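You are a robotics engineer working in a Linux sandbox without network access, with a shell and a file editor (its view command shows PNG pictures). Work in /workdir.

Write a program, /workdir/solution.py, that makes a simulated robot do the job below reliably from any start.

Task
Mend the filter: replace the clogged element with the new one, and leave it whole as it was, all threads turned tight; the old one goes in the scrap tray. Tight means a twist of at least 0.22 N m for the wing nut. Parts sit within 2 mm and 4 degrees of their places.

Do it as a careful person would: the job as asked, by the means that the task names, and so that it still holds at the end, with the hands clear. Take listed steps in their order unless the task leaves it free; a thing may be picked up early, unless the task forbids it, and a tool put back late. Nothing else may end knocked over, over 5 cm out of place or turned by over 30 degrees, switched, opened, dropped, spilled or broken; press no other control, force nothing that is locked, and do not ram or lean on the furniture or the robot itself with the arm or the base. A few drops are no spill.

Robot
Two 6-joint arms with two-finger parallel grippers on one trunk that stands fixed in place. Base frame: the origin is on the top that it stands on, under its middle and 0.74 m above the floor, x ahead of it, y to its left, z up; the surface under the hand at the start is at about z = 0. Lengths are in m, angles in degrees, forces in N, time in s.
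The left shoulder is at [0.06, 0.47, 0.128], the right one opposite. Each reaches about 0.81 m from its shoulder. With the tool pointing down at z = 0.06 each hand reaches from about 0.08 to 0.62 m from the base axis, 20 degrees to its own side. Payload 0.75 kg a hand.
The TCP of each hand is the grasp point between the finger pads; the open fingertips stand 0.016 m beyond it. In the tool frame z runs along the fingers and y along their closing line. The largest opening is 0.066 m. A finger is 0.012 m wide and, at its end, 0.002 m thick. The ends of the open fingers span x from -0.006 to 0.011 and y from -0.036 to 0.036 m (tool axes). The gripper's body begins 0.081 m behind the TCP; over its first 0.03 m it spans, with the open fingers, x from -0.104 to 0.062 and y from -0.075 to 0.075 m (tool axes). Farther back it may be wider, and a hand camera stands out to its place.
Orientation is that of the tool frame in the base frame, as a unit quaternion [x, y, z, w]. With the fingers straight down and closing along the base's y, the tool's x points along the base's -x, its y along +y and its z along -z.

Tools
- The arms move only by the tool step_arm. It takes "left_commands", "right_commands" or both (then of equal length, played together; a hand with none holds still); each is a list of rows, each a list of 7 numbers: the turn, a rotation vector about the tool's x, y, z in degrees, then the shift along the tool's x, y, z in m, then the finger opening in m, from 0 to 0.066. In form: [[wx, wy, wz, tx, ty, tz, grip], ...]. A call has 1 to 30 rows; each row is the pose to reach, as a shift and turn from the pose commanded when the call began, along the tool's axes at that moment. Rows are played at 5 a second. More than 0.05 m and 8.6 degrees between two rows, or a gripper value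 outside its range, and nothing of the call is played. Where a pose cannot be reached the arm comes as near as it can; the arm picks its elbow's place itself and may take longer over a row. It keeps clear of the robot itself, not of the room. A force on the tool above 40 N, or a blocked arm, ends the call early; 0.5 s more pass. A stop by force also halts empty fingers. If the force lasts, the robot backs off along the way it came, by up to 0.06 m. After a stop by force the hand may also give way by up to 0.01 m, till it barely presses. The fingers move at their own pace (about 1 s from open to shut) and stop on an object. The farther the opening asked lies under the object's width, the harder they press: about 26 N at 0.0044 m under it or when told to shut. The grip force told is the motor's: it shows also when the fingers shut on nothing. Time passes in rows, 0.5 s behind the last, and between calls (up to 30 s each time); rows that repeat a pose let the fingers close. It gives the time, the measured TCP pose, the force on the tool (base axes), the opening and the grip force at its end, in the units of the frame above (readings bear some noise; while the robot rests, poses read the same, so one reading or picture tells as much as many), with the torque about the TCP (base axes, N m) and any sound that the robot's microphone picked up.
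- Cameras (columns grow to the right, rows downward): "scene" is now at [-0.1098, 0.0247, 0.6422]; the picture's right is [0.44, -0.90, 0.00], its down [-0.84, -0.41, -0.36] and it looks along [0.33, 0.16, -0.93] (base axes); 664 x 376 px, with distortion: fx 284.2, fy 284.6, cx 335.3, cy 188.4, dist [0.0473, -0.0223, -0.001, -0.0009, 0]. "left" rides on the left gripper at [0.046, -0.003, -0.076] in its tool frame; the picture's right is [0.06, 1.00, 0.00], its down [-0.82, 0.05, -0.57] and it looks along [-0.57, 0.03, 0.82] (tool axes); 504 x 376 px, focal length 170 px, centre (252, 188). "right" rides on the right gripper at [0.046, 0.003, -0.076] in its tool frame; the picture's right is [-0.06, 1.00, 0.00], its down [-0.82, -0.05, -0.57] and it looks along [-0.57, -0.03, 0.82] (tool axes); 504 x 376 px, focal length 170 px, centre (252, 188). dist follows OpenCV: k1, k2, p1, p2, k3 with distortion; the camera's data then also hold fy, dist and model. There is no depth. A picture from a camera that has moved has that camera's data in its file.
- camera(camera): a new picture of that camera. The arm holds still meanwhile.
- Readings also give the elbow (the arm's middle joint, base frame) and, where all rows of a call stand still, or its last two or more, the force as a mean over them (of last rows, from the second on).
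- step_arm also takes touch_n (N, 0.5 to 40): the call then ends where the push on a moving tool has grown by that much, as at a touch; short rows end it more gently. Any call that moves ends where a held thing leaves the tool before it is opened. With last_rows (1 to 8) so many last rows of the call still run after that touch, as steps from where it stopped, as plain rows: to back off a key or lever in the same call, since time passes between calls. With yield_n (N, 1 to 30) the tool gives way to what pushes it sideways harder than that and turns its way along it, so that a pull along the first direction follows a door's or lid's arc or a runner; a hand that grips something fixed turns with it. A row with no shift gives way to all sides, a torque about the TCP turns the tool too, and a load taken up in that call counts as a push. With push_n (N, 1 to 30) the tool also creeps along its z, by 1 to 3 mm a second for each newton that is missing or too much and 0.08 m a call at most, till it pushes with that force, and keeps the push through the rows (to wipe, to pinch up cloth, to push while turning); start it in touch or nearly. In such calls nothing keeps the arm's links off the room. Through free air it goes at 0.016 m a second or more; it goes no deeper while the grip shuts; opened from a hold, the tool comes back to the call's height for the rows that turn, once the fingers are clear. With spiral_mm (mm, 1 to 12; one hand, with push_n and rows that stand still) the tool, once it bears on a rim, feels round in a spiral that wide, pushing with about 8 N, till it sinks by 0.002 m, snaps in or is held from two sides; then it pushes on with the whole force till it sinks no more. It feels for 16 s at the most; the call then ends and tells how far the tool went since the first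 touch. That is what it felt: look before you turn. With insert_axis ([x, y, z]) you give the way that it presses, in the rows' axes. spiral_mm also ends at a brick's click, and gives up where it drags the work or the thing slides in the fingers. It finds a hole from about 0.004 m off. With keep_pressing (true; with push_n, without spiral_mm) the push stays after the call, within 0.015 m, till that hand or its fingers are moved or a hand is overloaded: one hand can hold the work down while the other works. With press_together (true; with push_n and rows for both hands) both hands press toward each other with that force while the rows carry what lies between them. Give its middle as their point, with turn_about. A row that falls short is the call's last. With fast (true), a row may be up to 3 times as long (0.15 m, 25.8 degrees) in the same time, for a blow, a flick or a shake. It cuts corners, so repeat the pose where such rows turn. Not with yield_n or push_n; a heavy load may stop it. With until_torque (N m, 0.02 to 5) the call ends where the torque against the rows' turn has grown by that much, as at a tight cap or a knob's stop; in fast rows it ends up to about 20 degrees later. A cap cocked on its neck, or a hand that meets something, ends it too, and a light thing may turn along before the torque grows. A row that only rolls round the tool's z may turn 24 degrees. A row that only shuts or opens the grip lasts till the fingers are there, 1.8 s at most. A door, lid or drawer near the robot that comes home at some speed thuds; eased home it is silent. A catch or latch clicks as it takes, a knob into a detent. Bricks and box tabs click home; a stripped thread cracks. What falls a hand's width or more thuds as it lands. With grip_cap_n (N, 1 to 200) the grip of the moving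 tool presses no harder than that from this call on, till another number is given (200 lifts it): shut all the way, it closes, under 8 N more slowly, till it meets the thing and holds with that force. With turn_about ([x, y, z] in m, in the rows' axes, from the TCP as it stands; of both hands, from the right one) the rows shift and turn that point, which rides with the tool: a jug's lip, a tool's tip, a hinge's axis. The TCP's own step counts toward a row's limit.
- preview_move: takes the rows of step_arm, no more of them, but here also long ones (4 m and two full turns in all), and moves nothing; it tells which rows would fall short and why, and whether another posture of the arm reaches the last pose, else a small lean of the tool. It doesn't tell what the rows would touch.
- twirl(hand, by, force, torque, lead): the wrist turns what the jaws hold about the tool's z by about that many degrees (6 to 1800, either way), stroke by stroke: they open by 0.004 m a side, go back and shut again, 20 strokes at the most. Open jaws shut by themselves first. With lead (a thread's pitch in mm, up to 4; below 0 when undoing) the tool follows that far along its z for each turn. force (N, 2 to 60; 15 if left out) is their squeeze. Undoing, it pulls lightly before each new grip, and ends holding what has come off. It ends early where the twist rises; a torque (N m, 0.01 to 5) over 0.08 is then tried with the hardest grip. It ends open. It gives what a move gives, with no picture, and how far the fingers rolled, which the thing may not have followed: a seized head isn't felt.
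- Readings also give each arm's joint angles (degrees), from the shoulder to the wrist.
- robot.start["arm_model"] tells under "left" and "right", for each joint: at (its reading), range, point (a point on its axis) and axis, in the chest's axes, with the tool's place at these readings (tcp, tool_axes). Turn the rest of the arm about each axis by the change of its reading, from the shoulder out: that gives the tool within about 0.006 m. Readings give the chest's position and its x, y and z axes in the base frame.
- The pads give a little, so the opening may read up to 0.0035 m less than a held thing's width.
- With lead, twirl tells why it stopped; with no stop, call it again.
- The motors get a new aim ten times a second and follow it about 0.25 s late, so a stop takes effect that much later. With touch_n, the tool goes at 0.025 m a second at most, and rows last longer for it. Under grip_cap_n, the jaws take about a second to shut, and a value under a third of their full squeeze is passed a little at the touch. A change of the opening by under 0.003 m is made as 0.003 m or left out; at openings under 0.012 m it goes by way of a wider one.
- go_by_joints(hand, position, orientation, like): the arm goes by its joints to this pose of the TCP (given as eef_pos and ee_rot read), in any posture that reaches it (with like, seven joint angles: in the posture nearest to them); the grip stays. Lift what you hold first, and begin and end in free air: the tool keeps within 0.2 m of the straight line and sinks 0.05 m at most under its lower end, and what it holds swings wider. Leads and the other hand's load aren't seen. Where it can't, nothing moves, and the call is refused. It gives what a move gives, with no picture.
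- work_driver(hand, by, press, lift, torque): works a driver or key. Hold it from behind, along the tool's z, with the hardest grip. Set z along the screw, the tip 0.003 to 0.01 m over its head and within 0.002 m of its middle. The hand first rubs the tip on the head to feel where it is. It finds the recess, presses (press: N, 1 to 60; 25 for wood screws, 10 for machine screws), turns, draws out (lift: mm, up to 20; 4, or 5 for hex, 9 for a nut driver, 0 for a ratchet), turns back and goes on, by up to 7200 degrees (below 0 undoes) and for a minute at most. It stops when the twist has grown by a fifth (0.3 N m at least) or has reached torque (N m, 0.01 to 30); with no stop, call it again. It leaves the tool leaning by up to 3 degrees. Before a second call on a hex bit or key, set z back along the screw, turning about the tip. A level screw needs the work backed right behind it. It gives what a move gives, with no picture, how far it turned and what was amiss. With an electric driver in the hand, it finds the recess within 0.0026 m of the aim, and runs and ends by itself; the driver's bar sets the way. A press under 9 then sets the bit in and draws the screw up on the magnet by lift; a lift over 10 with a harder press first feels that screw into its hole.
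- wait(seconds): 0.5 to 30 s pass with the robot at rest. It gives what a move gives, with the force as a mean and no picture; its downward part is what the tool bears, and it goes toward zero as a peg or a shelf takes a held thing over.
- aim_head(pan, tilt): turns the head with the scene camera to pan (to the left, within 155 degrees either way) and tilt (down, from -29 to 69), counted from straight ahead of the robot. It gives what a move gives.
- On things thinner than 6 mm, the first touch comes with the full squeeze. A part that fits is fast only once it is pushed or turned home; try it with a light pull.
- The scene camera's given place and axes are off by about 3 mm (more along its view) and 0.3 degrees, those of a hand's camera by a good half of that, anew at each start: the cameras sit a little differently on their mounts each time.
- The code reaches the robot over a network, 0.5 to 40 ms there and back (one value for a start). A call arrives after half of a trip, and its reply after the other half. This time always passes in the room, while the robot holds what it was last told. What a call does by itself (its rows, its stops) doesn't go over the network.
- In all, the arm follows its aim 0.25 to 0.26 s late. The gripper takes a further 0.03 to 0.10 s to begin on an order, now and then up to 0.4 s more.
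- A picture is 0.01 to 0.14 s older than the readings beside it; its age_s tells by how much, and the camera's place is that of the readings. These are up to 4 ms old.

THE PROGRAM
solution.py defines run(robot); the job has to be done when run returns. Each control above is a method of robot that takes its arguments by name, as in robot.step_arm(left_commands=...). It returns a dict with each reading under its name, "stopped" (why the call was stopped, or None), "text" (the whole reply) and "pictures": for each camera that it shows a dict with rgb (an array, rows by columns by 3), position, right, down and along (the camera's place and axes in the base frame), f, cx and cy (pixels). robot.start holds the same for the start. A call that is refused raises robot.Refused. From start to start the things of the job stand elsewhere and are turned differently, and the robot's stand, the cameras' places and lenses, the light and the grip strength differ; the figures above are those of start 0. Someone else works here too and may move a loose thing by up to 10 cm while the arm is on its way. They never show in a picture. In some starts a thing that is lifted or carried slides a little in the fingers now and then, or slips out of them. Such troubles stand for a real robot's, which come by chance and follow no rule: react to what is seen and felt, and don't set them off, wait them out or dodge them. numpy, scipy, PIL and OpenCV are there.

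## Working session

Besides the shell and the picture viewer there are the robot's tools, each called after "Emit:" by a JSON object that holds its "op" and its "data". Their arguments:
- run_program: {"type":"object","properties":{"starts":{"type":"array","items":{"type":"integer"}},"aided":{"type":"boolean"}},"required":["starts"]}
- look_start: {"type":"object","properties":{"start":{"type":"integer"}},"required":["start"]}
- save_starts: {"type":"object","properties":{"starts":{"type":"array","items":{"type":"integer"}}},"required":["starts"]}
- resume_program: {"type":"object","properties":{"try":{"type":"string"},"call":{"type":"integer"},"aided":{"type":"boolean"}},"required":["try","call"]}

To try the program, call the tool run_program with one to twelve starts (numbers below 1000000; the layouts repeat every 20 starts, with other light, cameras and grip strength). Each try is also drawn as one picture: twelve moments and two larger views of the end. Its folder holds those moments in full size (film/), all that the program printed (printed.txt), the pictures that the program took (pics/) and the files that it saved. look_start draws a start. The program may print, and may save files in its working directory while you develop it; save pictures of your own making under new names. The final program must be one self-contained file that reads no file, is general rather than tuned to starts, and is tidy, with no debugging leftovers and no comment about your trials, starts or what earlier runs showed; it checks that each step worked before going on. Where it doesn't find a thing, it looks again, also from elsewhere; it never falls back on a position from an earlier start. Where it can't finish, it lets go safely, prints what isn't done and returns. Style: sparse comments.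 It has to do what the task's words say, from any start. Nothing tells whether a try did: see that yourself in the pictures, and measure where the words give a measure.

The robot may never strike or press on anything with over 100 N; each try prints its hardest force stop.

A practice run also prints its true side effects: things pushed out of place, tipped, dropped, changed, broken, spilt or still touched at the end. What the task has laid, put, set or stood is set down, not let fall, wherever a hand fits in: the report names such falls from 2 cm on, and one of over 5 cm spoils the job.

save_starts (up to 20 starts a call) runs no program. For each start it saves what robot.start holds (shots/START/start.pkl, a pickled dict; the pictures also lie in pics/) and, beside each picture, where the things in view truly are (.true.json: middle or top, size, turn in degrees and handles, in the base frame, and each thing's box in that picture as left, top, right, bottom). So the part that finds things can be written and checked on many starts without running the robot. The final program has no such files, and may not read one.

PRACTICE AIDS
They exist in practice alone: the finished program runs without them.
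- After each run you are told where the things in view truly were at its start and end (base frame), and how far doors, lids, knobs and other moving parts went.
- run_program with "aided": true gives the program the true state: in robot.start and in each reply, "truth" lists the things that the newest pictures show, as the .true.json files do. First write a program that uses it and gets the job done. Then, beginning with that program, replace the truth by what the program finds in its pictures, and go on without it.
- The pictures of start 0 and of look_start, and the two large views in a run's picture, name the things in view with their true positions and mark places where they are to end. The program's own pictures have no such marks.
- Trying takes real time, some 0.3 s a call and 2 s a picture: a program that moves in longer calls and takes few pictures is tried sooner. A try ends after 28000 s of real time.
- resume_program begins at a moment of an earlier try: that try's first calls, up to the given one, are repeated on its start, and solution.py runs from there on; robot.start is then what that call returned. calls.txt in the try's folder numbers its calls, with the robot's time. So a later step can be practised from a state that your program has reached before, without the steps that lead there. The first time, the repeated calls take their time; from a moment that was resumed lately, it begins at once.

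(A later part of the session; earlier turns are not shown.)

```bash
cd /workdir && cat dev/core.py dev/models.py
```

```text
"""Replaces the filter's clogged element with the new one."""
import copy
import functools
import itertools

import cv2
import numpy as np
from scipy.optimize import least_squares
from scipy.spatial.transform import Rotation as Rot

MM = 0.001
UP = np.array([0.0, 0.0, 1.0])
CUBE = np.array(list(itertools.product((-1.0, 1.0), repeat=3)))


class Trouble(Exception):
    pass


# Poses are 4 x 4 matrices; small motions are [x, y, z in m, rotation vector in degrees].

def frame(position=(0, 0, 0), axes=None):
    T = np.eye(4)
    T[:3, 3] = position
    if axes is not None:
        T[:3, :3] = axes
    return T


def inv(T):
    return frame(-T[:3, :3].T @ T[:3, 3], T[:3, :3].T)


def carry(T, points):
    return np.asarray(points) @ T[:3, :3].T + T[:3, 3]


def turn(degrees):
    return Rot.from_rotvec(np.radians(degrees)).as_matrix()


def turn_of(axes):
    return np.degrees(Rot.from_matrix(axes).as_rotvec())


def twist(x):
    return frame(x[:3], turn(x[3:]))


def untwist(T):
    return np.r_[T[:3, 3], turn_of(T[:3, :3])]


def moved(T, shift):
    return frame(shift) @ T


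def gap(a, b):
    """The shift and turn, in base axes, from pose a to pose b."""
    return np.r_[b[:3, 3] - a[:3, 3], turn_of(b[:3, :3] @ a[:3, :3].T)]


def swing(a, b):
    """The least turn from one direction to another."""
    return turn(unit(np.cross(a, b)) * np.degrees(np.arccos(np.clip(a @ b, -1, 1))))


def upright(position, yaw=0.0):
    return frame(position, turn([0, 0, yaw]))


def heading(v):
    return float(np.degrees(np.arctan2(v[1], v[0])))


def wrapped(degrees, period=360):
    return (degrees + period / 2) % period - period / 2


def unit(v):
    return v / np.maximum(np.linalg.norm(v, axis=-1, keepdims=True), 1e-12)


def norm(v):
    return float(np.linalg.norm(v))


def spread(x, y, z, *degrees):
    return np.array([x * MM, y * MM, z * MM, *degrees])


# Pictures

ANY, BLUE, DARK, BRASS, RED = range(5)
TINTS = np.array([[0, 0, 0], [0, 1, 0], [-1, 0, 0], [0, -1, -1], [0, 0, 1]], np.float32)


class Picture:
    """An undistorted picture, balanced so that the bench is a neutral grey of about 1."""

    def __init__(self, data):
        rgb = np.ascontiguousarray(data["rgb"]).astype(np.float32)
        self.f = np.array([data["f"], data.get("fy", data["f"])])
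        self.centre = np.array([data["cx"], data["cy"]]) - 0.5
        if "dist" in data:
            K = np.array([[self.f[0], 0, self.centre[0]], [0, self.f[1], self.centre[1]], [0, 0, 1]])
            rgb = cv2.undistort(rgb, K, np.array(data["dist"], float))
        axes = np.column_stack([data["right"], data["down"], data["along"]])
        self.camera = frame(data["position"], Rot.from_matrix(axes).as_matrix())
        sample = rgb[::4, ::4].reshape(-1, 3)
        light = sample.mean(1)
        rgb /= np.median(sample[light > np.percentile(light, 55)], axis=0).astype(np.float32)
        r, g, b = np.moveaxis(cv2.GaussianBlur(rgb, (0, 0), 0.7), 2, 0)
        self.light = (r + g + b) / 3
        self.layers = np.dstack([self.light, b - r, r - g])
        self.clear = np.pad(np.ones_like(self.light[3:-3, 3:-3]), 3)
        self.data = data  # DEV

    def pixels(self, points):
        return self.centre + self.f * points[..., :2] / np.maximum(points[..., 2:], 1e-3)

    def project(self, points):
        return self.pixels(carry(inv(self.camera), points))

    def sample(self, image, uv):
        flat = np.clip(uv, -9999, 9999).astype(np.float32).reshape(-1, uv.shape[-2], 2)
        got = cv2.remap(image, flat, None, cv2.INTER_LINEAR, borderMode=cv2.BORDER_REPLICATE)
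        return got.reshape(uv.shape[:-1] + image.shape[2:])

    def patch(self, uv):
        """A mask of the convex hull of some pixels."""
        mask = np.zeros(self.light.shape, np.uint8)
        return cv2.fillConvexPoly(mask, cv2.convexHull(np.round(np.clip(uv, -3000, 3000)).astype(np.int32)), 1) > 0

    def without(self, hulls):
        """A copy that shows nothing where these bodies are."""
        pic = copy.copy(self)
        pic.clear = self.clear * ~np.any([self.clear == 0] + [self.patch(self.project(hull)) for hull in hulls], axis=0)
        vars(pic).pop("fields", None)
        return pic

    def colours(self):
        """For each kind, the pixels that have its colour."""
        blue, brass, red = (self.layers @ TINTS[kind] / (self.light + 0.15) for kind in (BLUE, BRASS, RED))
        plain = (np.abs(blue) < 0.25) & (np.abs(red) < 0.2)
        return [plain & (self.light > 0.4), blue > 0.45, self.light < 0.5,
                (brass > 0.2) & (brass > red), (red > 0.45) & (red > 2.5 * brass)]

    def slopes(self):
        smooth = cv2.GaussianBlur(self.layers, (0, 0), 0.6)
        slope = cv2.Sobel(smooth, -1, 1, 0) + 1j * cv2.Sobel(smooth, -1, 0, 1)
        return slope / (8 * (smooth[..., :1] + 0.25))

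    def busy(self):
        return np.abs(self.slopes).max(2) > 0.06

    def fields(self):
        """For each kind, the outward direction of such an edge at each pixel; for ANY with its angle doubled."""
        doubled = (self.slopes ** 2).sum(2)
        fields = [doubled / (np.abs(doubled) + 0.012 ** 2)]
        fields += [v / (np.abs(v) + 0.025) for v in (-self.slopes @ tint for tint in TINTS[1:])]
        return [np.dstack([v.real, v.imag]).astype(np.float32) * self.clear[..., None] for v in fields]


# Edge models: each row is a point, its outward direction, the direction along the edge and the kind inside it.

def edges(points, outward, along, kind):
    n = len(points)
    return np.column_stack([points, np.broadcast_to(outward, (n, 3)), np.broadcast_to(along, (n, 3)), np.full(n, kind)])


def ring(radius, z, count, kind=ANY, centre=(0, 0), sign=1):
    a = (np.arange(count) + 0.5) * 2 * np.pi / count
    out = np.column_stack([np.cos(a), np.sin(a), 0 * a])
    return edges(radius * out + [*centre, z], sign * out, np.cross(UP, out), kind)


def line(a, b, outward, count, kind=ANY):
    a, b = np.array(a, float), np.array(b, float)
    return edges(a + np.outer((np.arange(count) + 0.5) / count, b - a), outward, unit(b - a), kind)


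def placed(curve, T):
    return np.hstack([carry(T, curve[:, :3]), curve[:, 3:6] @ T[:3, :3].T, curve[:, 6:9] @ T[:3, :3].T, curve[:, 9:]])


def facing(curve, eye):
    return np.einsum("ij,ij->i", eye - curve[:, :3], curve[:, 3:6]) > 0


def behind_can(points, eye, radius, low, high):
    """Which points an upright cylinder at the origin hides from the eye."""
    d = eye - points
    dz = np.where(np.abs(d[:, 2]) < 1e-9, 1e-9, d[:, 2])
    t0, t1 = np.sort([(low - points[:, 2]) / dz, (high - points[:, 2]) / dz], axis=0)
    t0, t1 = np.maximum(t0, 0), np.minimum(t1, 1)
    t = np.clip(-np.einsum("ij,ij->i", points[:, :2], d[:, :2]) / np.maximum((d[:, :2] ** 2).sum(1), 1e-12), t0, t1)
    return (t1 > t0) & (np.linalg.norm(points[:, :2] + t[:, None] * d[:, :2], axis=1) < radius)


def behind_box(points, eye, low, high):
    d = eye - points
    d = np.where(np.abs(d) < 1e-9, 1e-9, d)
    t = np.sort([(np.array(low) - points) / d, (np.array(high) - points) / d], axis=0)
    return np.minimum(t[1].min(1), 1) > np.maximum(t[0].max(1), 0)


def project_edges(pic, curve, T):
    curve = placed(curve, T)
    points = curve[:, :3]
    uv = pic.pixels(points)
    normal = unit(pic.pixels(points + 1e-4 * curve[:, 6:9]) - uv)[:, ::-1] * [1, -1]
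    out = pic.pixels(points + 1e-4 * curve[:, 3:6]) - uv
    return points, uv, normal * np.where((normal * out).sum(1) < 0, -1, 1)[:, None]


def seek_edges(pic, uv, normal, kind, reach):
    """For each point, the offset along its normal of the best edge nearby, and that edge's contrast."""
    s = np.arange(-np.ceil(2 * reach) - 2, np.ceil(2 * reach) + 2.01, 0.5)
    profile = pic.sample(pic.layers, uv[:, None] + s[None, :, None] * normal[:, None])
    step = profile[:, :-4] - profile[:, 4:]
    strength = np.where(kind[:, None] == ANY, np.linalg.norm(step, axis=2), np.maximum((step * TINTS[kind, None]).sum(2), 0))
    a, b, c = strength[:, :-2], strength[:, 1:-1], strength[:, 2:]
    s = s[3:-3]
    contrast = b / (0.25 + (profile[:, 1:-5, 0] + profile[:, 5:-1, 0]) / 2)
    score = np.where((b >= a) & (b > c), contrast / (contrast + 0.1) * np.exp(-0.5 * (s / reach) ** 2), 0)
    i, k = np.arange(len(uv)), score.argmax(1)
    fine = 0.25 * (a - c)[i, k] / np.minimum((a - 2 * b + c)[i, k], -1e-9)
    return s[k] + np.clip(fine, -0.25, 0.25), np.where(score[i, k] > 0, contrast[i, k], 0)


class Fit:
    """A model's pose, refined against a picture's edges.

    The model moves in the pivot frame, where deviation is the prior's about the guess.
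    share is the part of its visible edge that the picture confirms.
    """

    def __init__(self, pic, model, guess, deviation, pivot=None, start=None, reaches=(3, 2.5, 2, 1.5, 1.2, 1, 1)):
        pivot = guess if pivot is None else pivot
        local = inv(pivot) @ guess
        x = np.zeros(6) if start is None else untwist(inv(pivot) @ start @ inv(local))
        base = inv(pic.camera) @ pivot
        prior = np.diag(1 / deviation ** 2)
        self.pose, self.share = guess, 0.0
        for reach in reaches:
            centre = base @ twist(x)
            curve = model(inv(centre @ local)[:3, 3])
            points, uv, normal = project_edges(pic, curve, centre @ local)
            seen = (pic.sample(pic.clear, uv) > 0.99) & (points[:, 2] > 0.01)
            if seen.sum() < max(12, 0.3 * len(curve)):
                return
            curve, points, uv, normal = curve[seen], points[seen], uv[seen], normal[seen]
            offset, contrast = seek_edges(pic, uv, normal, curve[:, 9].astype(int), reach)
            pull = normal * pic.f / points[:, 2:]
            pull = np.column_stack([pull, -(pull * points[:, :2]).sum(1) / points[:, 2]])
            J = np.hstack([pull @ base[:3, :3], np.radians(np.cross(points - centre[:3, 3], pull) @ base[:3, :3])])
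            trust = np.clip((contrast - 0.025) / 0.08, 0, 1)
            dx = np.zeros(6)
            for _ in range(5):
                w = 2 * trust / (1 + ((offset - J @ dx) / (0.45 * reach)) ** 2) ** 2
                information = J.T @ (w[:, None] * J) + prior
                dx = np.linalg.solve(information, J.T @ (w * offset) - prior @ x)
            x = x + dx
        self.pose = pivot @ twist(x) @ local
        self.share = float(np.mean(trust * (np.abs(offset - J @ dx) < 0.9)))
        self.covariance = np.linalg.inv(information)
        self.uv = uv
        self.curve, self.normal, self.offset, self.w, self.pic, self.x, self.J, self.dx, self.prior = curve, normal, offset, w, pic, x, J, dx, prior  # DEV


def best_shift(pic, model, pose, reach, axes=np.eye(3)[:2]):
    """Slides a model along two axes till its edges lie best on the picture's. Returns the score and the pose."""
    T = inv(pic.camera) @ pose
    curve = model(inv(T)[:3, 3])
    points, _, normal = project_edges(pic, curve, T)
    if points[:, 2].min() < 0.02:
        return 0.0, pose
    steps = np.linspace(-reach, reach, 2 * min(int(reach * pic.f[0] / points[:, 2].mean() / 1.3) + 1, 40) + 1)
    shifts = np.stack(np.meshgrid(steps, steps), -1).reshape(-1, 2) @ axes
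    uv = pic.pixels(points + (shifts @ pic.camera[:3, :3])[:, None])
    score = 0
    for kind in np.unique(curve[:, 9]).astype(int):
        chosen = curve[:, 9] == kind
        x, y = normal[chosen].T
        wanted = np.column_stack([x * x - y * y, 2 * x * y] if kind == ANY else [x, y])
        score = score + (pic.sample(pic.fields[kind], uv[:, chosen]) * wanted).sum((1, 2))
    score = score / np.maximum(pic.sample(pic.clear, uv).sum(1), 0.7 * len(curve))
    return float(score.max()), moved(pose, shifts[score.argmax()])


def can_sides(eye, radius, low, high, kind, count):
    distance = norm(eye[:2])
    if distance < 1.05 * radius:
        return np.zeros((0, 10))
    length = (high - low) * distance / norm(eye - [0, 0, (low + high) / 2])
    angles = np.arctan2(eye[1], eye[0]) + np.array([1, -1]) * np.arccos(radius / distance)
    return np.vstack([line(radius * out + low * UP, radius * out + high * UP, out, int(count * length / radius / 6) + 1, kind)
                      for out in np.column_stack([np.cos(angles), np.sin(angles), 0 * angles])])


def can_outline(eye, radius, low, high, kind, count):
    """The outline of an upright cylinder as the eye sees it."""
    rim = ring(radius, 0, count, kind)
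    front = facing(rim, eye)
    rims = [(rim + [0, 0, z, 0, 0, up, 0, 0, 0, 0])[front != ((eye[2] - z) * up > 0)] for z, up in ((low, -1), (high, 1))]
    return np.vstack(rims + [can_sides(eye, radius, low, high, kind, count)])


def band(eye, radius, low, high, kind):
    """The near borders of a coloured band round an upright cylinder."""
    rim = ring(radius, 0, 36, kind)
    rim = rim[facing(rim, eye)]
    return np.vstack([edges(rim[:, :3] + z * UP, up * UP, rim[:, 6:9], kind) for z, up in ((low, -1), (high, 1))])


def box_outline(eye, low, high, kind, spacing):
    pieces, corners, axes = [], np.array([low, high]), np.eye(3)
    for k, i, j in itertools.product(range(3), (0, 1), (0, 1)):
        a, b = (k + 1) % 3, (k + 2) % 3
        start = axes[a] * corners[i] + axes[b] * corners[j] + axes[k] * corners[0]
        first, second = axes[a] * (2 * i - 1), axes[b] * (2 * j - 1)
        if ((eye - start) @ first > 0) != ((eye - start) @ second > 0):
            length = high[k] - low[k]
            pieces.append(line(start, start + axes[k] * length, first + second, int(length / spacing) + 1, kind))
    return np.vstack(pieces)


def rounded(curve, eye, radius):
    side = unit(np.cross(curve[:, 6:9], eye - curve[:, :3]))
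    side *= np.sign((side * curve[:, 3:6]).sum(1))[:, None]
    return np.hstack([curve[:, :3] + radius * side, side, curve[:, 6:]])


def beyond(curve, eye):
    return curve[:, :3] + 0.1 * unit(curve[:, :3] - eye)


def hole_edge(eye, radius, length, kind):
    """The mouth of a bore, on whichever end the eye sees."""
    if 0 < eye[2] < length:
        return np.zeros((0, 10))
    return ring(radius, length if eye[2] > length else 0, 14, kind)


def round_box(half_x, half_y, corner, kind):
    quarters = []
    for k, (a, b) in enumerate([(half_x, half_y), (half_y, half_x)] * 2):
        quarter = [line([a, corner - b, 0], [a, b - corner, 0], [1, 0, 0], 14, kind), ring(corner, 0, 12, kind, (a - corner, b - corner))[:3]]
        quarters.append(placed(np.vstack(quarter), upright([0, 0, 0], 90 * k)))
    return np.vstack(quarters)


PLATE = round_box(46.1 * MM, 55.8 * MM, 6.1 * MM, BLUE)
TRAY_RIM = round_box(55 * MM, 70 * MM, 8 * MM, RED)
SCREWS_AND_GASKET = np.vstack([ring(4.7 * MM, 6.6 * MM, 8, BLUE, (i * 37.85 * MM, j * 47.85 * MM), -1) for i in (1, -1) for j in (1, -1)]
                              + [ring(29.7 * MM, 25 * MM, 40, BLUE, sign=-1)])
PORT = (CUBE * [10, 12, 9.5] + [0, 45, 16.5]) * MM
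NUT_HULL = np.vstack([ring(8.5 * MM, z * MM, 36)[:, :3] for z in (0, 10.8)] + [(CUBE * [20, 2, 9.4] + 9.9 * UP) * MM])
NUT_FALLS = [turn_of(turn([tilt, 0, 0]) @ turn([0, 0, roll])) for tilt, roll in ((90, 0), (90, 19), (90, -19), (90, 90), (127, 0), (180, 0))]


def base_edges(eye):
    plate = PLATE.copy()
    plate[:, 2] = np.where(facing(plate, eye), 0, 5.4 * MM)
    curve = np.vstack([plate, SCREWS_AND_GASKET])
    points = curve[:, :3]
    block = behind_box(points, eye, [-0.036, -0.036, 0], [0.036, 0.036, 0.024])
    ports = behind_box(points, eye, [-0.009, -0.056, 0.008], [0.009, 0.056, 0.025])
    return curve[~(block | ports | behind_can(points, eye, 0.025, 0.03, 0.035))]


def tray_edges(eye):
    rim = TRAY_RIM.copy()
    rim[:, 2] = np.where(facing(rim, eye), 0, 0.03)
    return rim


def nut_edges(eye):
    radius, height, rounding = 8.72 * MM, 10.75 * MM, 1.1 * MM
    hub = np.vstack([can_outline(eye, radius, 0, height, BRASS, 28), hole_edge(eye, 4.44 * MM, 9.8 * MM, DARK)])
    wings = []
    for left, right in ((9.3, 18.56), (-18.56, -9.3)):
        low, high = np.array([[left, -1.13, 1.5], [right, 1.13, 18.1]]) * MM
        points = np.where(hub[:, 9:] == BRASS, beyond(hub, eye), hub[:, :3])
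        hub = hub[~behind_box(points, eye, low - 1.6 * rounding, high + 1.6 * rounding)]
        wing = rounded(box_outline(eye, low, high, BRASS, 1.7 * MM), eye, rounding)
        wings.append(wing[~behind_can(beyond(wing, eye), eye, radius + 0.6 * MM, 0, height)])
    return np.vstack([hub, *wings])


def collar_edges(eye):
    return np.vstack([can_outline(eye, 16.6 * MM, 0, 10.1 * MM, BRASS, 44), hole_edge(eye, 6.54 * MM, 9.6 * MM, ANY)])


def element_edges(eye, kind):
    foot, pleats, head = cans = np.array([[20.5, 0, 1.5], [20.1, 1.5, 55.3], [20.55, 55.3, 56]]) * MM
    curve = np.vstack([can_outline(eye, *foot, ANY, 40), can_outline(eye, *head, ANY, 40), can_sides(eye, *pleats, kind, 40)])
    hidden = [behind_can(curve[:, :3], eye, radius - 0.5 * MM, low, high) for radius, low, high in cans]
    caps = [band(eye, pleats[0], 4.3 * MM, 51.7 * MM, kind)] if abs(eye[2] - 28 * MM) < 0.8 * norm(eye[:2]) else []
    return np.vstack([curve[~np.any(hidden, axis=0)], hole_edge(eye, 6.7 * MM, 55.8 * MM, DARK), *caps])


def cover_edges(eye):
    radius, top = 27.65 * MM, 77.6 * MM
    outline = rounded(can_outline(eye, radius - MM, 0.9 * MM, 75.3 * MM, ANY, 56), eye, MM)
    if eye[2] > top:
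        return np.vstack([outline, ring(5.67 * MM, top, 14, DARK)])
    seam = 0.004 * norm(eye - top * UP)
    mouth = [ring(24.5 * MM, 0, 28, DARK)] if eye[2] < -0.15 * norm(eye) else []
    return np.vstack([outline, band(eye, radius, 73 * MM - seam, 73 * MM + seam, DARK), *mouth])


def finger_edges(opening):
    front, back, heel, nail, bend, knuckle = np.array(
        [[6.3, 0.2, 16.1], [-1.9, 0.0, 15.75], [-26.2, 6.7, -51.3], [7.4, 2.0, 17.1], [18.8, 24.7, -37.7], [24.25, 0, -43.96]]
    ) * MM + [0, opening / 2, 0]
    one = np.vstack([
        line(0.85 * front + 0.15 * back, 0.15 * front + 0.85 * back, [0, -1, 0], 5, DARK),
        line(0.97 * back + 0.03 * heel, 0.1 * back + 0.9 * heel, [0, -1, 0], 24, DARK),
        line(0.96 * nail + 0.04 * bend, 0.15 * nail + 0.85 * bend, [1, 0, 0.5], 24, DARK),
        line(knuckle + [0, 0.019, 0], knuckle + [0, 0.025, 0], [1, 0, 1], 8, DARK),
    ])
    return np.vstack([one, placed(one, np.diag([1.0, -1, 1, 1]))])


def finger_mask(pic, tool, opening):
    outline = np.array([[7.5, -1, 17.5], [-3, -1, 17], [-28, 5.5, -51], [-45, 6, -80], [10, 45, -70], [27, 45, -44],
                        [25, 20, -43], [19.5, 24, -36], [8.5, 2.5, 18]]) * MM + [0, opening / 2, 0]
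    mask = np.zeros(pic.light.shape, np.uint8)
    for side in (1, -1):
        uv = pic.project(carry(tool, outline * [1, side, 1]))
        cv2.fillPoly(mask, [np.round(np.clip(uv, -3000, 3000)).astype(np.int32)], 1)
    return cv2.dilate(mask, np.ones((3, 3), np.uint8)) > 0


class Thing:
    """Something that the cameras can find. Its frame is at the middle of its foot."""

    def __init__(self, name, radius, height, model, colour, coloured, yaws=(0,)):
        self.name, self.radius, self.height = name, radius, height
        self.model, self.colour, self.coloured, self.yaws = model, colour, coloured, yaws
        self.pose, self.level = None, 0.0
        self.fallen = self.sighted = False

    @property
    def middle(self):
        return carry(self.pose, self.height / 2 * UP)

    @property
    def spot(self):
        """The point under its middle of the surface that it rests on."""
        return np.r_[self.middle[:2], self.level]

    def box(self, half_width):
        return (CUBE + UP) * [half_width, half_width, self.height / 2]

    def attitudes(self):
        return [upright([0, 0, 0], yaw) for yaw in self.yaws]

    def looks_right(self, pic, fit):
        inside = pic.patch(fit.uv) & (pic.clear > 0)
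        return inside.any() and pic.colours[self.colour][inside].mean() >= self.coloured

    def search(self, pic, places, reach, taken=()):
        """The best fit within reach of any of these places, or None. It can't be in the taken discs of the bench."""
        corners = self.box(reach + self.radius / 2)
        attitudes, guesses, found = self.attitudes(), [], []
        for place in places:
            region = pic.patch(pic.project(corners + place)) & (pic.clear > 0)
            if pic.colours[self.colour][region].sum() >= 6 and pic.busy[region].any():
                guesses += [(*best_shift(pic, self.model, moved(attitude, place), reach), place[2]) for attitude in attitudes]
        guesses = [(score, pose, level) for score, pose, level in guesses if level > 0.01
                   or all(norm((carry(pose, self.height / 2 * UP) - spot)[:2]) > radius for spot, radius in taken)]
        for score, pose, level in sorted(guesses, key=lambda guess: -guess[0])[:20 if self.fallen else 6]:
            if score > 0.15:
                yaw = 10 if len(self.yaws) > 1 or abs(pose[2, 2]) < 0.9 else 0.01
                tilt = 3 if self.fallen else 0.4
                fit = Fit(pic, self.model, pose, spread(6, 6, 1.5, tilt, tilt, yaw), frame(carry(pose, self.height / 2 * UP)))
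                if fit.share > 0.3 and self.looks_right(pic, fit):
                    fit.score, fit.level = best_shift(pic, self.model, fit.pose, 0)[0], level
                    found.append(fit)
        known = UP if self.pose is None else self.pose[:3, 2]
        return max(found, key=lambda fit: fit.score + fit.share + 0.04 * fit.pose[:3, 2] @ known, default=None)


class Part(Thing):
    """A part of the filter.

    seat is its foot's height on the rod, grip the height above its foot at which the pads hold it,
    and falls lists the tilts in which it can come to lie.
    """

    def __init__(self, name, radius, height, model, colour, coloured, seat, grip, width, falls=([90, 0, 0],), yaws=(0,)):
        super().__init__(name, radius, height, model, colour, coloured, yaws)
        self.seat, self.grip, self.width, self.falls = seat, grip, width, falls
        self.two_way = len(falls) == 1
        self.hull = np.vstack([ring(width / 2, z, 36)[:, :3] for z in (0, height)])
        self.held = None

    @property
    def stands(self):
        return self.pose[2, 2] > 0.95

    def resting(self, axes, spot):
        return frame(spot - np.r_[axes[:2, 2] * self.height / 2, (self.hull @ axes[2]).min()], axes)

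    def attitudes(self):
        tilts = [turn(fall) for fall in self.falls] if self.fallen else []
        first = heading(self.pose[:, 2]) + 90 if self.fallen else 0
        return super().attitudes() + [self.resting(turn([0, 0, first + yaw]) @ tilt, np.zeros(3)) for tilt in tilts
                                      for yaw in (self.yaws if tilt[2, 2] < -0.99 else range(0, 180 if self.two_way else 360, 12))]

    def gripped(self, pose, yaw, pitch=0, bank=0):
        """The tool pose that holds it in this pose, the fingertips clear of what it rests on."""
        height = self.grip if pose[2, 2] > 0.95 else self.height / 2
        tool = pointing_down(carry(pose, height * UP), yaw, pitch) @ frame(axes=turn([bank, 0, 0])) @ frame(-0.01 * UP)
        tips = carry(tool, both_sides(FINGER_POINTS[:2], self.span(inv(tool) @ pose) + 0.01))
        return moved(tool, max(0, carry(pose, self.hull)[:, 2].min() + MM - tips[:, 2].min()) * UP)

    def span(self, held):
        return np.ptp(self.hull @ held[1, :3])

    def lean(self, held):
        """The pitch of the fingers at which it stands upright when it is held so."""
        return wrapped(-heading([-held[2, 2], held[0, 2]]), 180 if self.two_way else 360)


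class Cover(Part):
    def looks_right(self, pic, fit):
        """Its open end is dark inside, its top is not."""
        eye = carry(inv(fit.pose), pic.camera[:3, 3])
        for z, outward in ((0, -1), (self.height, 1)):
            disc = carry(fit.pose, ring(0.02, z, 20)[:, :3])
            end = pic.patch(pic.project(disc)) & (pic.clear > 0)
            if outward * unit(eye - z * UP)[2] > 0.25 and end.any():
                self.endlight = np.median(pic.light[end])  # DEV
                if (np.median(pic.light[end]) < 0.47) != (z == 0):
                    return False
                pic = pic if z else pic.without([disc])
        return super().looks_right(pic, fit)


def places_around(centre, radius, reach):
    """Places whose squares of this reach cover a disc."""
    steps = np.arange(-np.ceil(radius / reach / 2), np.ceil(radius / reach / 2) + 1) * 2 * reach
    return [np.array([centre[0] + x, centre[1] + y, 0]) for x in steps for y in steps if np.hypot(x, y) < radius + reach]
```

```bash
cd /workdir && cat dev/arm.py
```

```text
# Arms

OPEN = 0.066
HIGH = 0.21
ROLL_LIMIT = 168
JOINTS = [0, 1, 3, 4, 5, 6]
# How far each joint's command must lead it to move it backward and forward, and how much that can vary.
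LAG = np.array([[-0.3, -1.3, -1.0, -0.1, -0.15, -0.25], [0.3, -0.5, -0.1, 0.1, 0.1, 0.25]])
LAG_PLAY = np.array([0.35, 0.7, 0.5, 0.35, 0.35, 0.4])
FINGER_POINTS = np.array([[-3, 3, 16], [7, 3, 16], [0, 9, 0], [-18, 15, -25], [16, 21, -25], [-28, 12, -51], [25, 25, -44], [25, 44, -50], [-30, 44, -55]])
BODY_POINTS = np.array([[x, y, -81] for x in (-33, 0, 33) for y in (0, 25, 50, 76)] + [[40, 13, -64], [64, 13, -68]]
                       + [[x, y, z] for x, z in ((-60, -85), (-82, -81), (-104, -81), (-128, -115)) for y in (0, 26)]
                       + [[x, 25, z] for x in (-45, 45) for z in (-115, -150, -185, -220)])
TIPS = FINGER_POINTS[:2] * MM


def both_sides(points, opening=0.0):
    half = points * MM + [0, opening / 2, 0]
    return np.vstack([half, half * [1, -1, 1]])


def opening_for(width):
    return min(width + 0.024, OPEN)


def pointing_down(position, yaw, pitch=0.0):
    """A tool pose; with pitch the fingers lean toward the yaw's direction."""
    return frame(position, turn([0, 0, yaw]) @ turn([0, -pitch, 0]) @ np.diag([-1.0, 1.0, -1.0]))


def yaw_of(tool):
    return heading(tool[:, 1]) - 90


def at_height(pose, z):
    return moved(pose, (z - pose[2, 3]) * UP)


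class Arm:
    """One arm. Its poses are true ones: the joints' zero errors and their friction are allowed for."""

    def __init__(self, robot, side):
        self.robot, self.side = robot, side
        start = robot.start
        model = start["arm_model"][side]
        chest = frame(start["chest position"], np.array(start["chest axes"]).T)
        self.home_angles = np.array(model["at"])[JOINTS]
        self.limits = np.array(model["range"])[JOINTS]
        self.pivots = carry(chest, np.array(model["point"])[JOINTS])
        self.axes = unit(np.array(model["axis"])[JOINTS] @ chest[:3, :3].T)
        self.home_pose = chest @ frame(model["tcp"], Rot.from_matrix(np.array(model["tool_axes"]).T).as_matrix())
        self.shoulder = self.pivots[1]
        self.sense = np.sign(self.axes[0, 2])
        self.errors = np.zeros(6)
        self.lag = LAG
        self.grip = OPEN
        self.read(start)
        self.command = self.forward(self.angles)[0]

    def read(self, reply):
        side = self.side
        pose = frame(reply[side + "_eef_pos"], Rot.from_quat(reply[side + "_ee_rot"]).as_matrix())
        self.angles = self.solve(pose, np.array(reply[side + "_joint angles"])[JOINTS])[0]
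        self.opening = reply[side + "_gripper_width"]
        self.force, self.torque = np.array(reply[side + "_ft_force"]), np.array(reply[side + "_ft_torque"])
        self.reply = reply

    @property
    def pose(self):
        return self.forward(self.angles + self.errors)[0]

    def hulls(self):
        """Bodies that hold the upper arm, the forearm and the hand."""
        joints = [joint + 0.045 * CUBE for joint in (self.shoulder, self.reply[self.side + "_elbow"], carry(self.pose, -0.2 * UP))]
        hand = carry(self.pose, np.vstack([both_sides(BODY_POINTS), both_sides(FINGER_POINTS, self.opening)]))
        return [np.vstack(joints[:2]), np.vstack(joints[1:]), hand]

    def forward(self, angles):
        T, axes, pivots = np.eye(4), [], []
        for R, axis, pivot in zip(turn(self.axes * (angles - self.home_angles)[:, None]), self.axes, self.pivots):
            axes.append(T[:3, :3] @ axis)
            pivots.append(carry(T, pivot))
            T = T @ frame(pivot - R @ pivot, R)
        T = T @ self.home_pose
        return T, np.hstack([np.radians(np.cross(axes, T[:3, 3] - pivots)), axes]).T

    def solve(self, pose, angles):
        scale = np.array([300, 300, 300, 1, 1, 1])
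        for _ in range(20):
            T, J = self.forward(angles)
            miss, J = gap(T, pose) * scale, J * scale[:, None]
            if norm(miss) < 0.005:
                return angles, True
            step = np.linalg.solve(J.T @ J + 0.002 * np.eye(6), J.T @ miss)
            angles = angles + step * min(1, 30 / np.abs(step).max())
        return angles, False

    def posture(self, pose):
        """The joint readings, elbow up and wrist unflipped, at which the tool has this pose; None if there are none."""
        wrist = carry(pose, [0, 0, -0.2]) - self.shoulder
        if norm(wrist) > 0.66:
            return None
        bearing, yaw = self.sense * heading(wrist), self.sense * yaw_of(pose)
        angles, found = self.solve(pose, np.array([bearing, 10, 90, 0, 80, wrapped(bearing - yaw)]))
        angles = angles - self.errors
        angles[5] = wrapped(angles[5])
        fits = np.all((angles > self.limits[:, 0] + 2) & (angles < self.limits[:, 1] - 2))
        return angles if found and fits and 24 < angles[2] < 148 and abs(angles[3]) < 72 and angles[4] > 25 else None

    def ceiling(self, pose, least=0.11):
        """This pose at the greatest travelling height that the arm reaches, or None."""
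        for z in np.arange(HIGH, least, -0.012):
            if self.posture(at_height(pose, z)) is not None:
                return at_height(pose, z)
        return None

    def jump(self, angles):
        """Commands a posture outright."""
        pose = self.forward(angles)[0]
        self.read(self.robot.go_by_joints(
            hand=self.side, position=pose[:3, 3].tolist(), orientation=Rot.from_matrix(pose[:3, :3]).as_quat().tolist(),
            like=np.insert(angles, 2, 0).tolist()))
        self.command = pose

    def play(self, poses, **options):
        """Commands these poses one after another. Returns why the arm stopped early, if it did."""
        for first in range(0, len(poses), 30):
            part = poses[first:first + 30]
            rows = [np.r_[x[3:], x[:3], self.grip].tolist() for x in (untwist(inv(self.command) @ T) for T in part)]
            self.read(self.robot.step_arm(**{self.side + "_commands": rows}, **options))
            self.command = part[-1]
            stopped = self.reply["stopped"] or ("out of reach" if "out of reach" in self.reply["text"] else None)
            if stopped or "push_n" in options:
                # The robot has shifted the command by itself; this makes it known again, where the arm rests without pressing.
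                self.command = self.forward(self.angles)[0]
                self.jump(self.angles + self.lag.mean(0))
                return stopped
        return None

    def follow(self, way, hold=1, free=True, **options):
        """Goes along a list of joint readings. In free air it also learns the joints' lag."""
        way = np.array([self.angles, *way])
        lead, aims = self.solve(self.command, self.angles)[0] - self.angles, []
        for before, after in zip(way, way[1:]):
            lead = np.clip(lead + 12 * (after - before), *self.lag)
            aims.append(after + lead)
        poses = [self.forward(aim)[0] for aim in aims]
        stopped = self.play(poses + poses[-1:] * hold, **options)
        if free and not stopped and np.abs(way[-1] - self.angles).max() < 2:
            went = self.angles - way[max(0, len(way) - 5)]
            short = np.clip(way[-1] - self.angles, -0.4, 0.4)
            pulled = np.array([(lead == self.lag[0]) & (went < -0.15), (lead == self.lag[1]) & (went > 0.15)])
            lag = self.lag + short * (0.4 * pulled + 0.35 * pulled.any(0))
            self.lag = np.sort(np.clip(lag, LAG - LAG_PLAY, LAG + LAG_PLAY), axis=0)
        return stopped

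    def glide(self, *poses, step=0.028, **options):
        """Goes through poses in straight lines, starting and ending softly."""
        start, angles, legs = self.pose, self.angles, []
        for pose in poses:
            end = self.posture(pose)
            if end is None:
                raise Trouble(f"the {self.side} arm can't reach {pose[:3, 3].round(2)}")
            rough = self.sense * ((end - angles)[0] - (end - angles)[5])
            spin = rough + wrapped(yaw_of(pose) - yaw_of(start) - rough)
            miss = gap(start, frame(pose[:3, 3], turn([0, 0, -spin]) @ pose[:3, :3]))
            legs.append((start, miss, spin, max(norm(miss[:3]) / step, np.hypot(spin, norm(miss[3:])) / 7, 0.01)))
            start, angles = pose, end
        marks = np.cumsum([0] + [leg[3] for leg in legs])
        count = int(np.ceil(marks[-1])) + 2
        speeds = np.minimum(np.minimum(np.arange(count) + 1, count - np.arange(count)), 3)
        speeds = np.insert(speeds, count // 2, speeds.max())
        way, angles = [], self.angles + self.errors
        for t in np.interp(np.cumsum(speeds) / speeds.sum() * marks[-1], marks, np.arange(len(marks))):
            k = min(int(t), len(legs) - 1)
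            (start, miss, spin, _), t = legs[k], t - k
            pose = frame(start[:3, 3] + t * miss[:3], turn([0, 0, t * spin]) @ turn(t * miss[3:]) @ start[:3, :3])
            angles = self.solve(pose, angles)[0]
            way.append(angles - self.errors)
        return self.follow(way, **options)

    def way_up(self, pose):
        """Leads from a pose to the full travelling height, drawing the arm in where it is stretched."""
        if pose[2, 3] > HIGH:
            return []
        inward = unit((self.shoulder - pose[:3, 3]) * [1, 1, 0])
        tops = [self.ceiling(moved(pose, step * inward)) for step in (0, 0.02, 0.04)]
        if any(top is None for top in tops):
            raise Trouble(f"the {self.side} arm has no way to {pose[:3, 3].round(2)}")
        return tops[:1] if tops[0][2, 3] > HIGH - MM else tops

    def travel(self, pose):
        """Goes up, across and down to a pose."""
        here, way = self.pose, [pose]
        if norm(gap(here, pose)[:2]) > 0.03 or norm(gap(here, pose)[3:]) > 25:
            way = self.way_up(here) + self.way_up(pose)[::-1] + way
        stopped = self.glide(*way)
        if not stopped and norm(gap(self.pose, pose)[:3]) > 0.008:
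            stopped = self.glide(pose)
        if stopped or norm(gap(self.pose, pose)[:2]) > 0.02 or not -0.02 < gap(self.pose, pose)[2] < 0.033:
            raise Trouble(f"the {self.side} arm was held up on its way")

    def settle(self, pose, point=(0, 0, 0), within=1.3 * MM, within_z=4 * MM):
        """Brings a point of the tool over its place, the last millimetres with the wrist, which has little friction."""
        for _ in range(6):
            T, J = self.forward(self.angles + self.errors)
            miss = carry(pose, point) - carry(T, point)
            if norm(miss[:2]) > 4 * MM or abs(miss[2]) > within_z or norm(gap(T, pose)[3:]) > 1.5:
                self.glide(pose, free=False, touch_n=15)
            elif norm(miss[:2]) > within:
                lever = J[:2, 3:5] + np.radians(np.cross(J[3:, 3:5].T, T[:3, :3] @ point)).T[:2]
                step, aim = np.linalg.solve(lever, miss[:2]), self.solve(self.command, self.angles)[0]
                lead = np.sign(step) * np.maximum(np.sign(step) * (aim - self.angles)[3:5], 0.13)
                aim[3:5] = np.where(np.abs(step) > 0.06, self.angles[3:5] + 0.9 * step + lead, aim[3:5])
                self.play([self.forward(aim)[0]] * 3)
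            else:
                return
        miss = carry(pose, point) - carry(self.pose, point)
        if norm(miss[:2]) > within + 3.5 * MM or abs(miss[2]) > 6 * MM:
            raise Trouble(f"the {self.side} hand doesn't get to its place")

    def roll(self, degrees, rise=0.0, speed=22.5, **options):
        """Turns the last joint while the tool rises or sinks."""
        marks = np.cumsum([min(speed, step) for step in (4, 7.5)] + [speed] * int(abs(degrees) / speed))
        shares = np.r_[marks[marks < abs(degrees)] / max(abs(degrees), 1e-6), 1]
        lift = self.solve(moved(self.pose, rise * UP), self.angles + self.errors)[0] - self.errors - self.angles
        way = [self.angles + min(1, (k + 1) / 2) * lift + [0, 0, 0, 0, 0, share * degrees] for k, share in enumerate(shares)]
        return self.follow(way, hold=0, free=False, **options)

    def leave_limits(self):
        inside = np.clip(self.angles, *(self.limits + [5, -5]).T)
        if norm(inside - self.angles):
            self.follow([inside], free=False)

        self.grip = min(opening, OPEN)
        self.play([self.command])


class Hand(Arm):
    """An arm with its camera and its load."""

    def __init__(self, robot, side):
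        self.load, self.span = None, OPEN
        super().__init__(robot, side)
        self.given_mount = inv(self.command) @ Picture(robot.start["pictures"][side]).camera
        self.mount = self.given_mount
        self.calibrated = False
        self.yaw = 90 if side == "right" else -90
        self.rest = pointing_down([self.shoulder[0] + 0.22, self.shoulder[1], 0.3], 0)

    def play(self, poses, **options):
        stopped = super().play(poses, **options)
        if self.load and (self.opening < self.span - 5 * MM or "left the tool" in (stopped or "")):
            part, self.load = self.load, None
            part.pose = self.pose @ part.held
            raise Trouble(f"the {part.name} slipped out of the fingers")
        return stopped

    def look(self):
        pic = Picture(self.robot.camera(camera=self.side)["pictures"][self.side])
        self.angles = pic.angles = self.solve(pic.camera @ inv(self.given_mount), self.angles)[0]
        self.place(pic)
        pic.clear[finger_mask(pic, pic.tool, self.opening)] = 0
        return pic

    def place(self, pic):
        pic.tool = self.forward(pic.angles + self.errors)[0]
        pic.camera = pic.tool @ self.mount

    def find_mount(self):
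        """Finds how the camera truly sits, from the open fingers in its picture."""
        pic = Picture(self.robot.camera(camera=self.side)["pictures"][self.side])
        pic.camera = np.eye(4)
        fingers, guess = finger_edges(self.opening), inv(self.given_mount)
        starts = [guess @ frame(np.array(shift) * MM) for shift in itertools.product((0, -3, 3), (0, -3, 3), (0, -4, 4, -8, 8))]
        fit = max((Fit(pic, lambda eye: fingers, guess, spread(1.5, 1.5, 2, 0.2, 0.2, 0.2), np.eye(4), start, (8, 6, 4, 3, 2, 1.5, 1, 1))
                   for start in starts), key=lambda fit: fit.share)
        print("mount", fit.share, untwist(inv(self.given_mount) @ inv(fit.pose)) * K)  # DEV
        if fit.share > 0.6:
            self.mount = inv(fit.pose)
        return fit.share > 0.6
```

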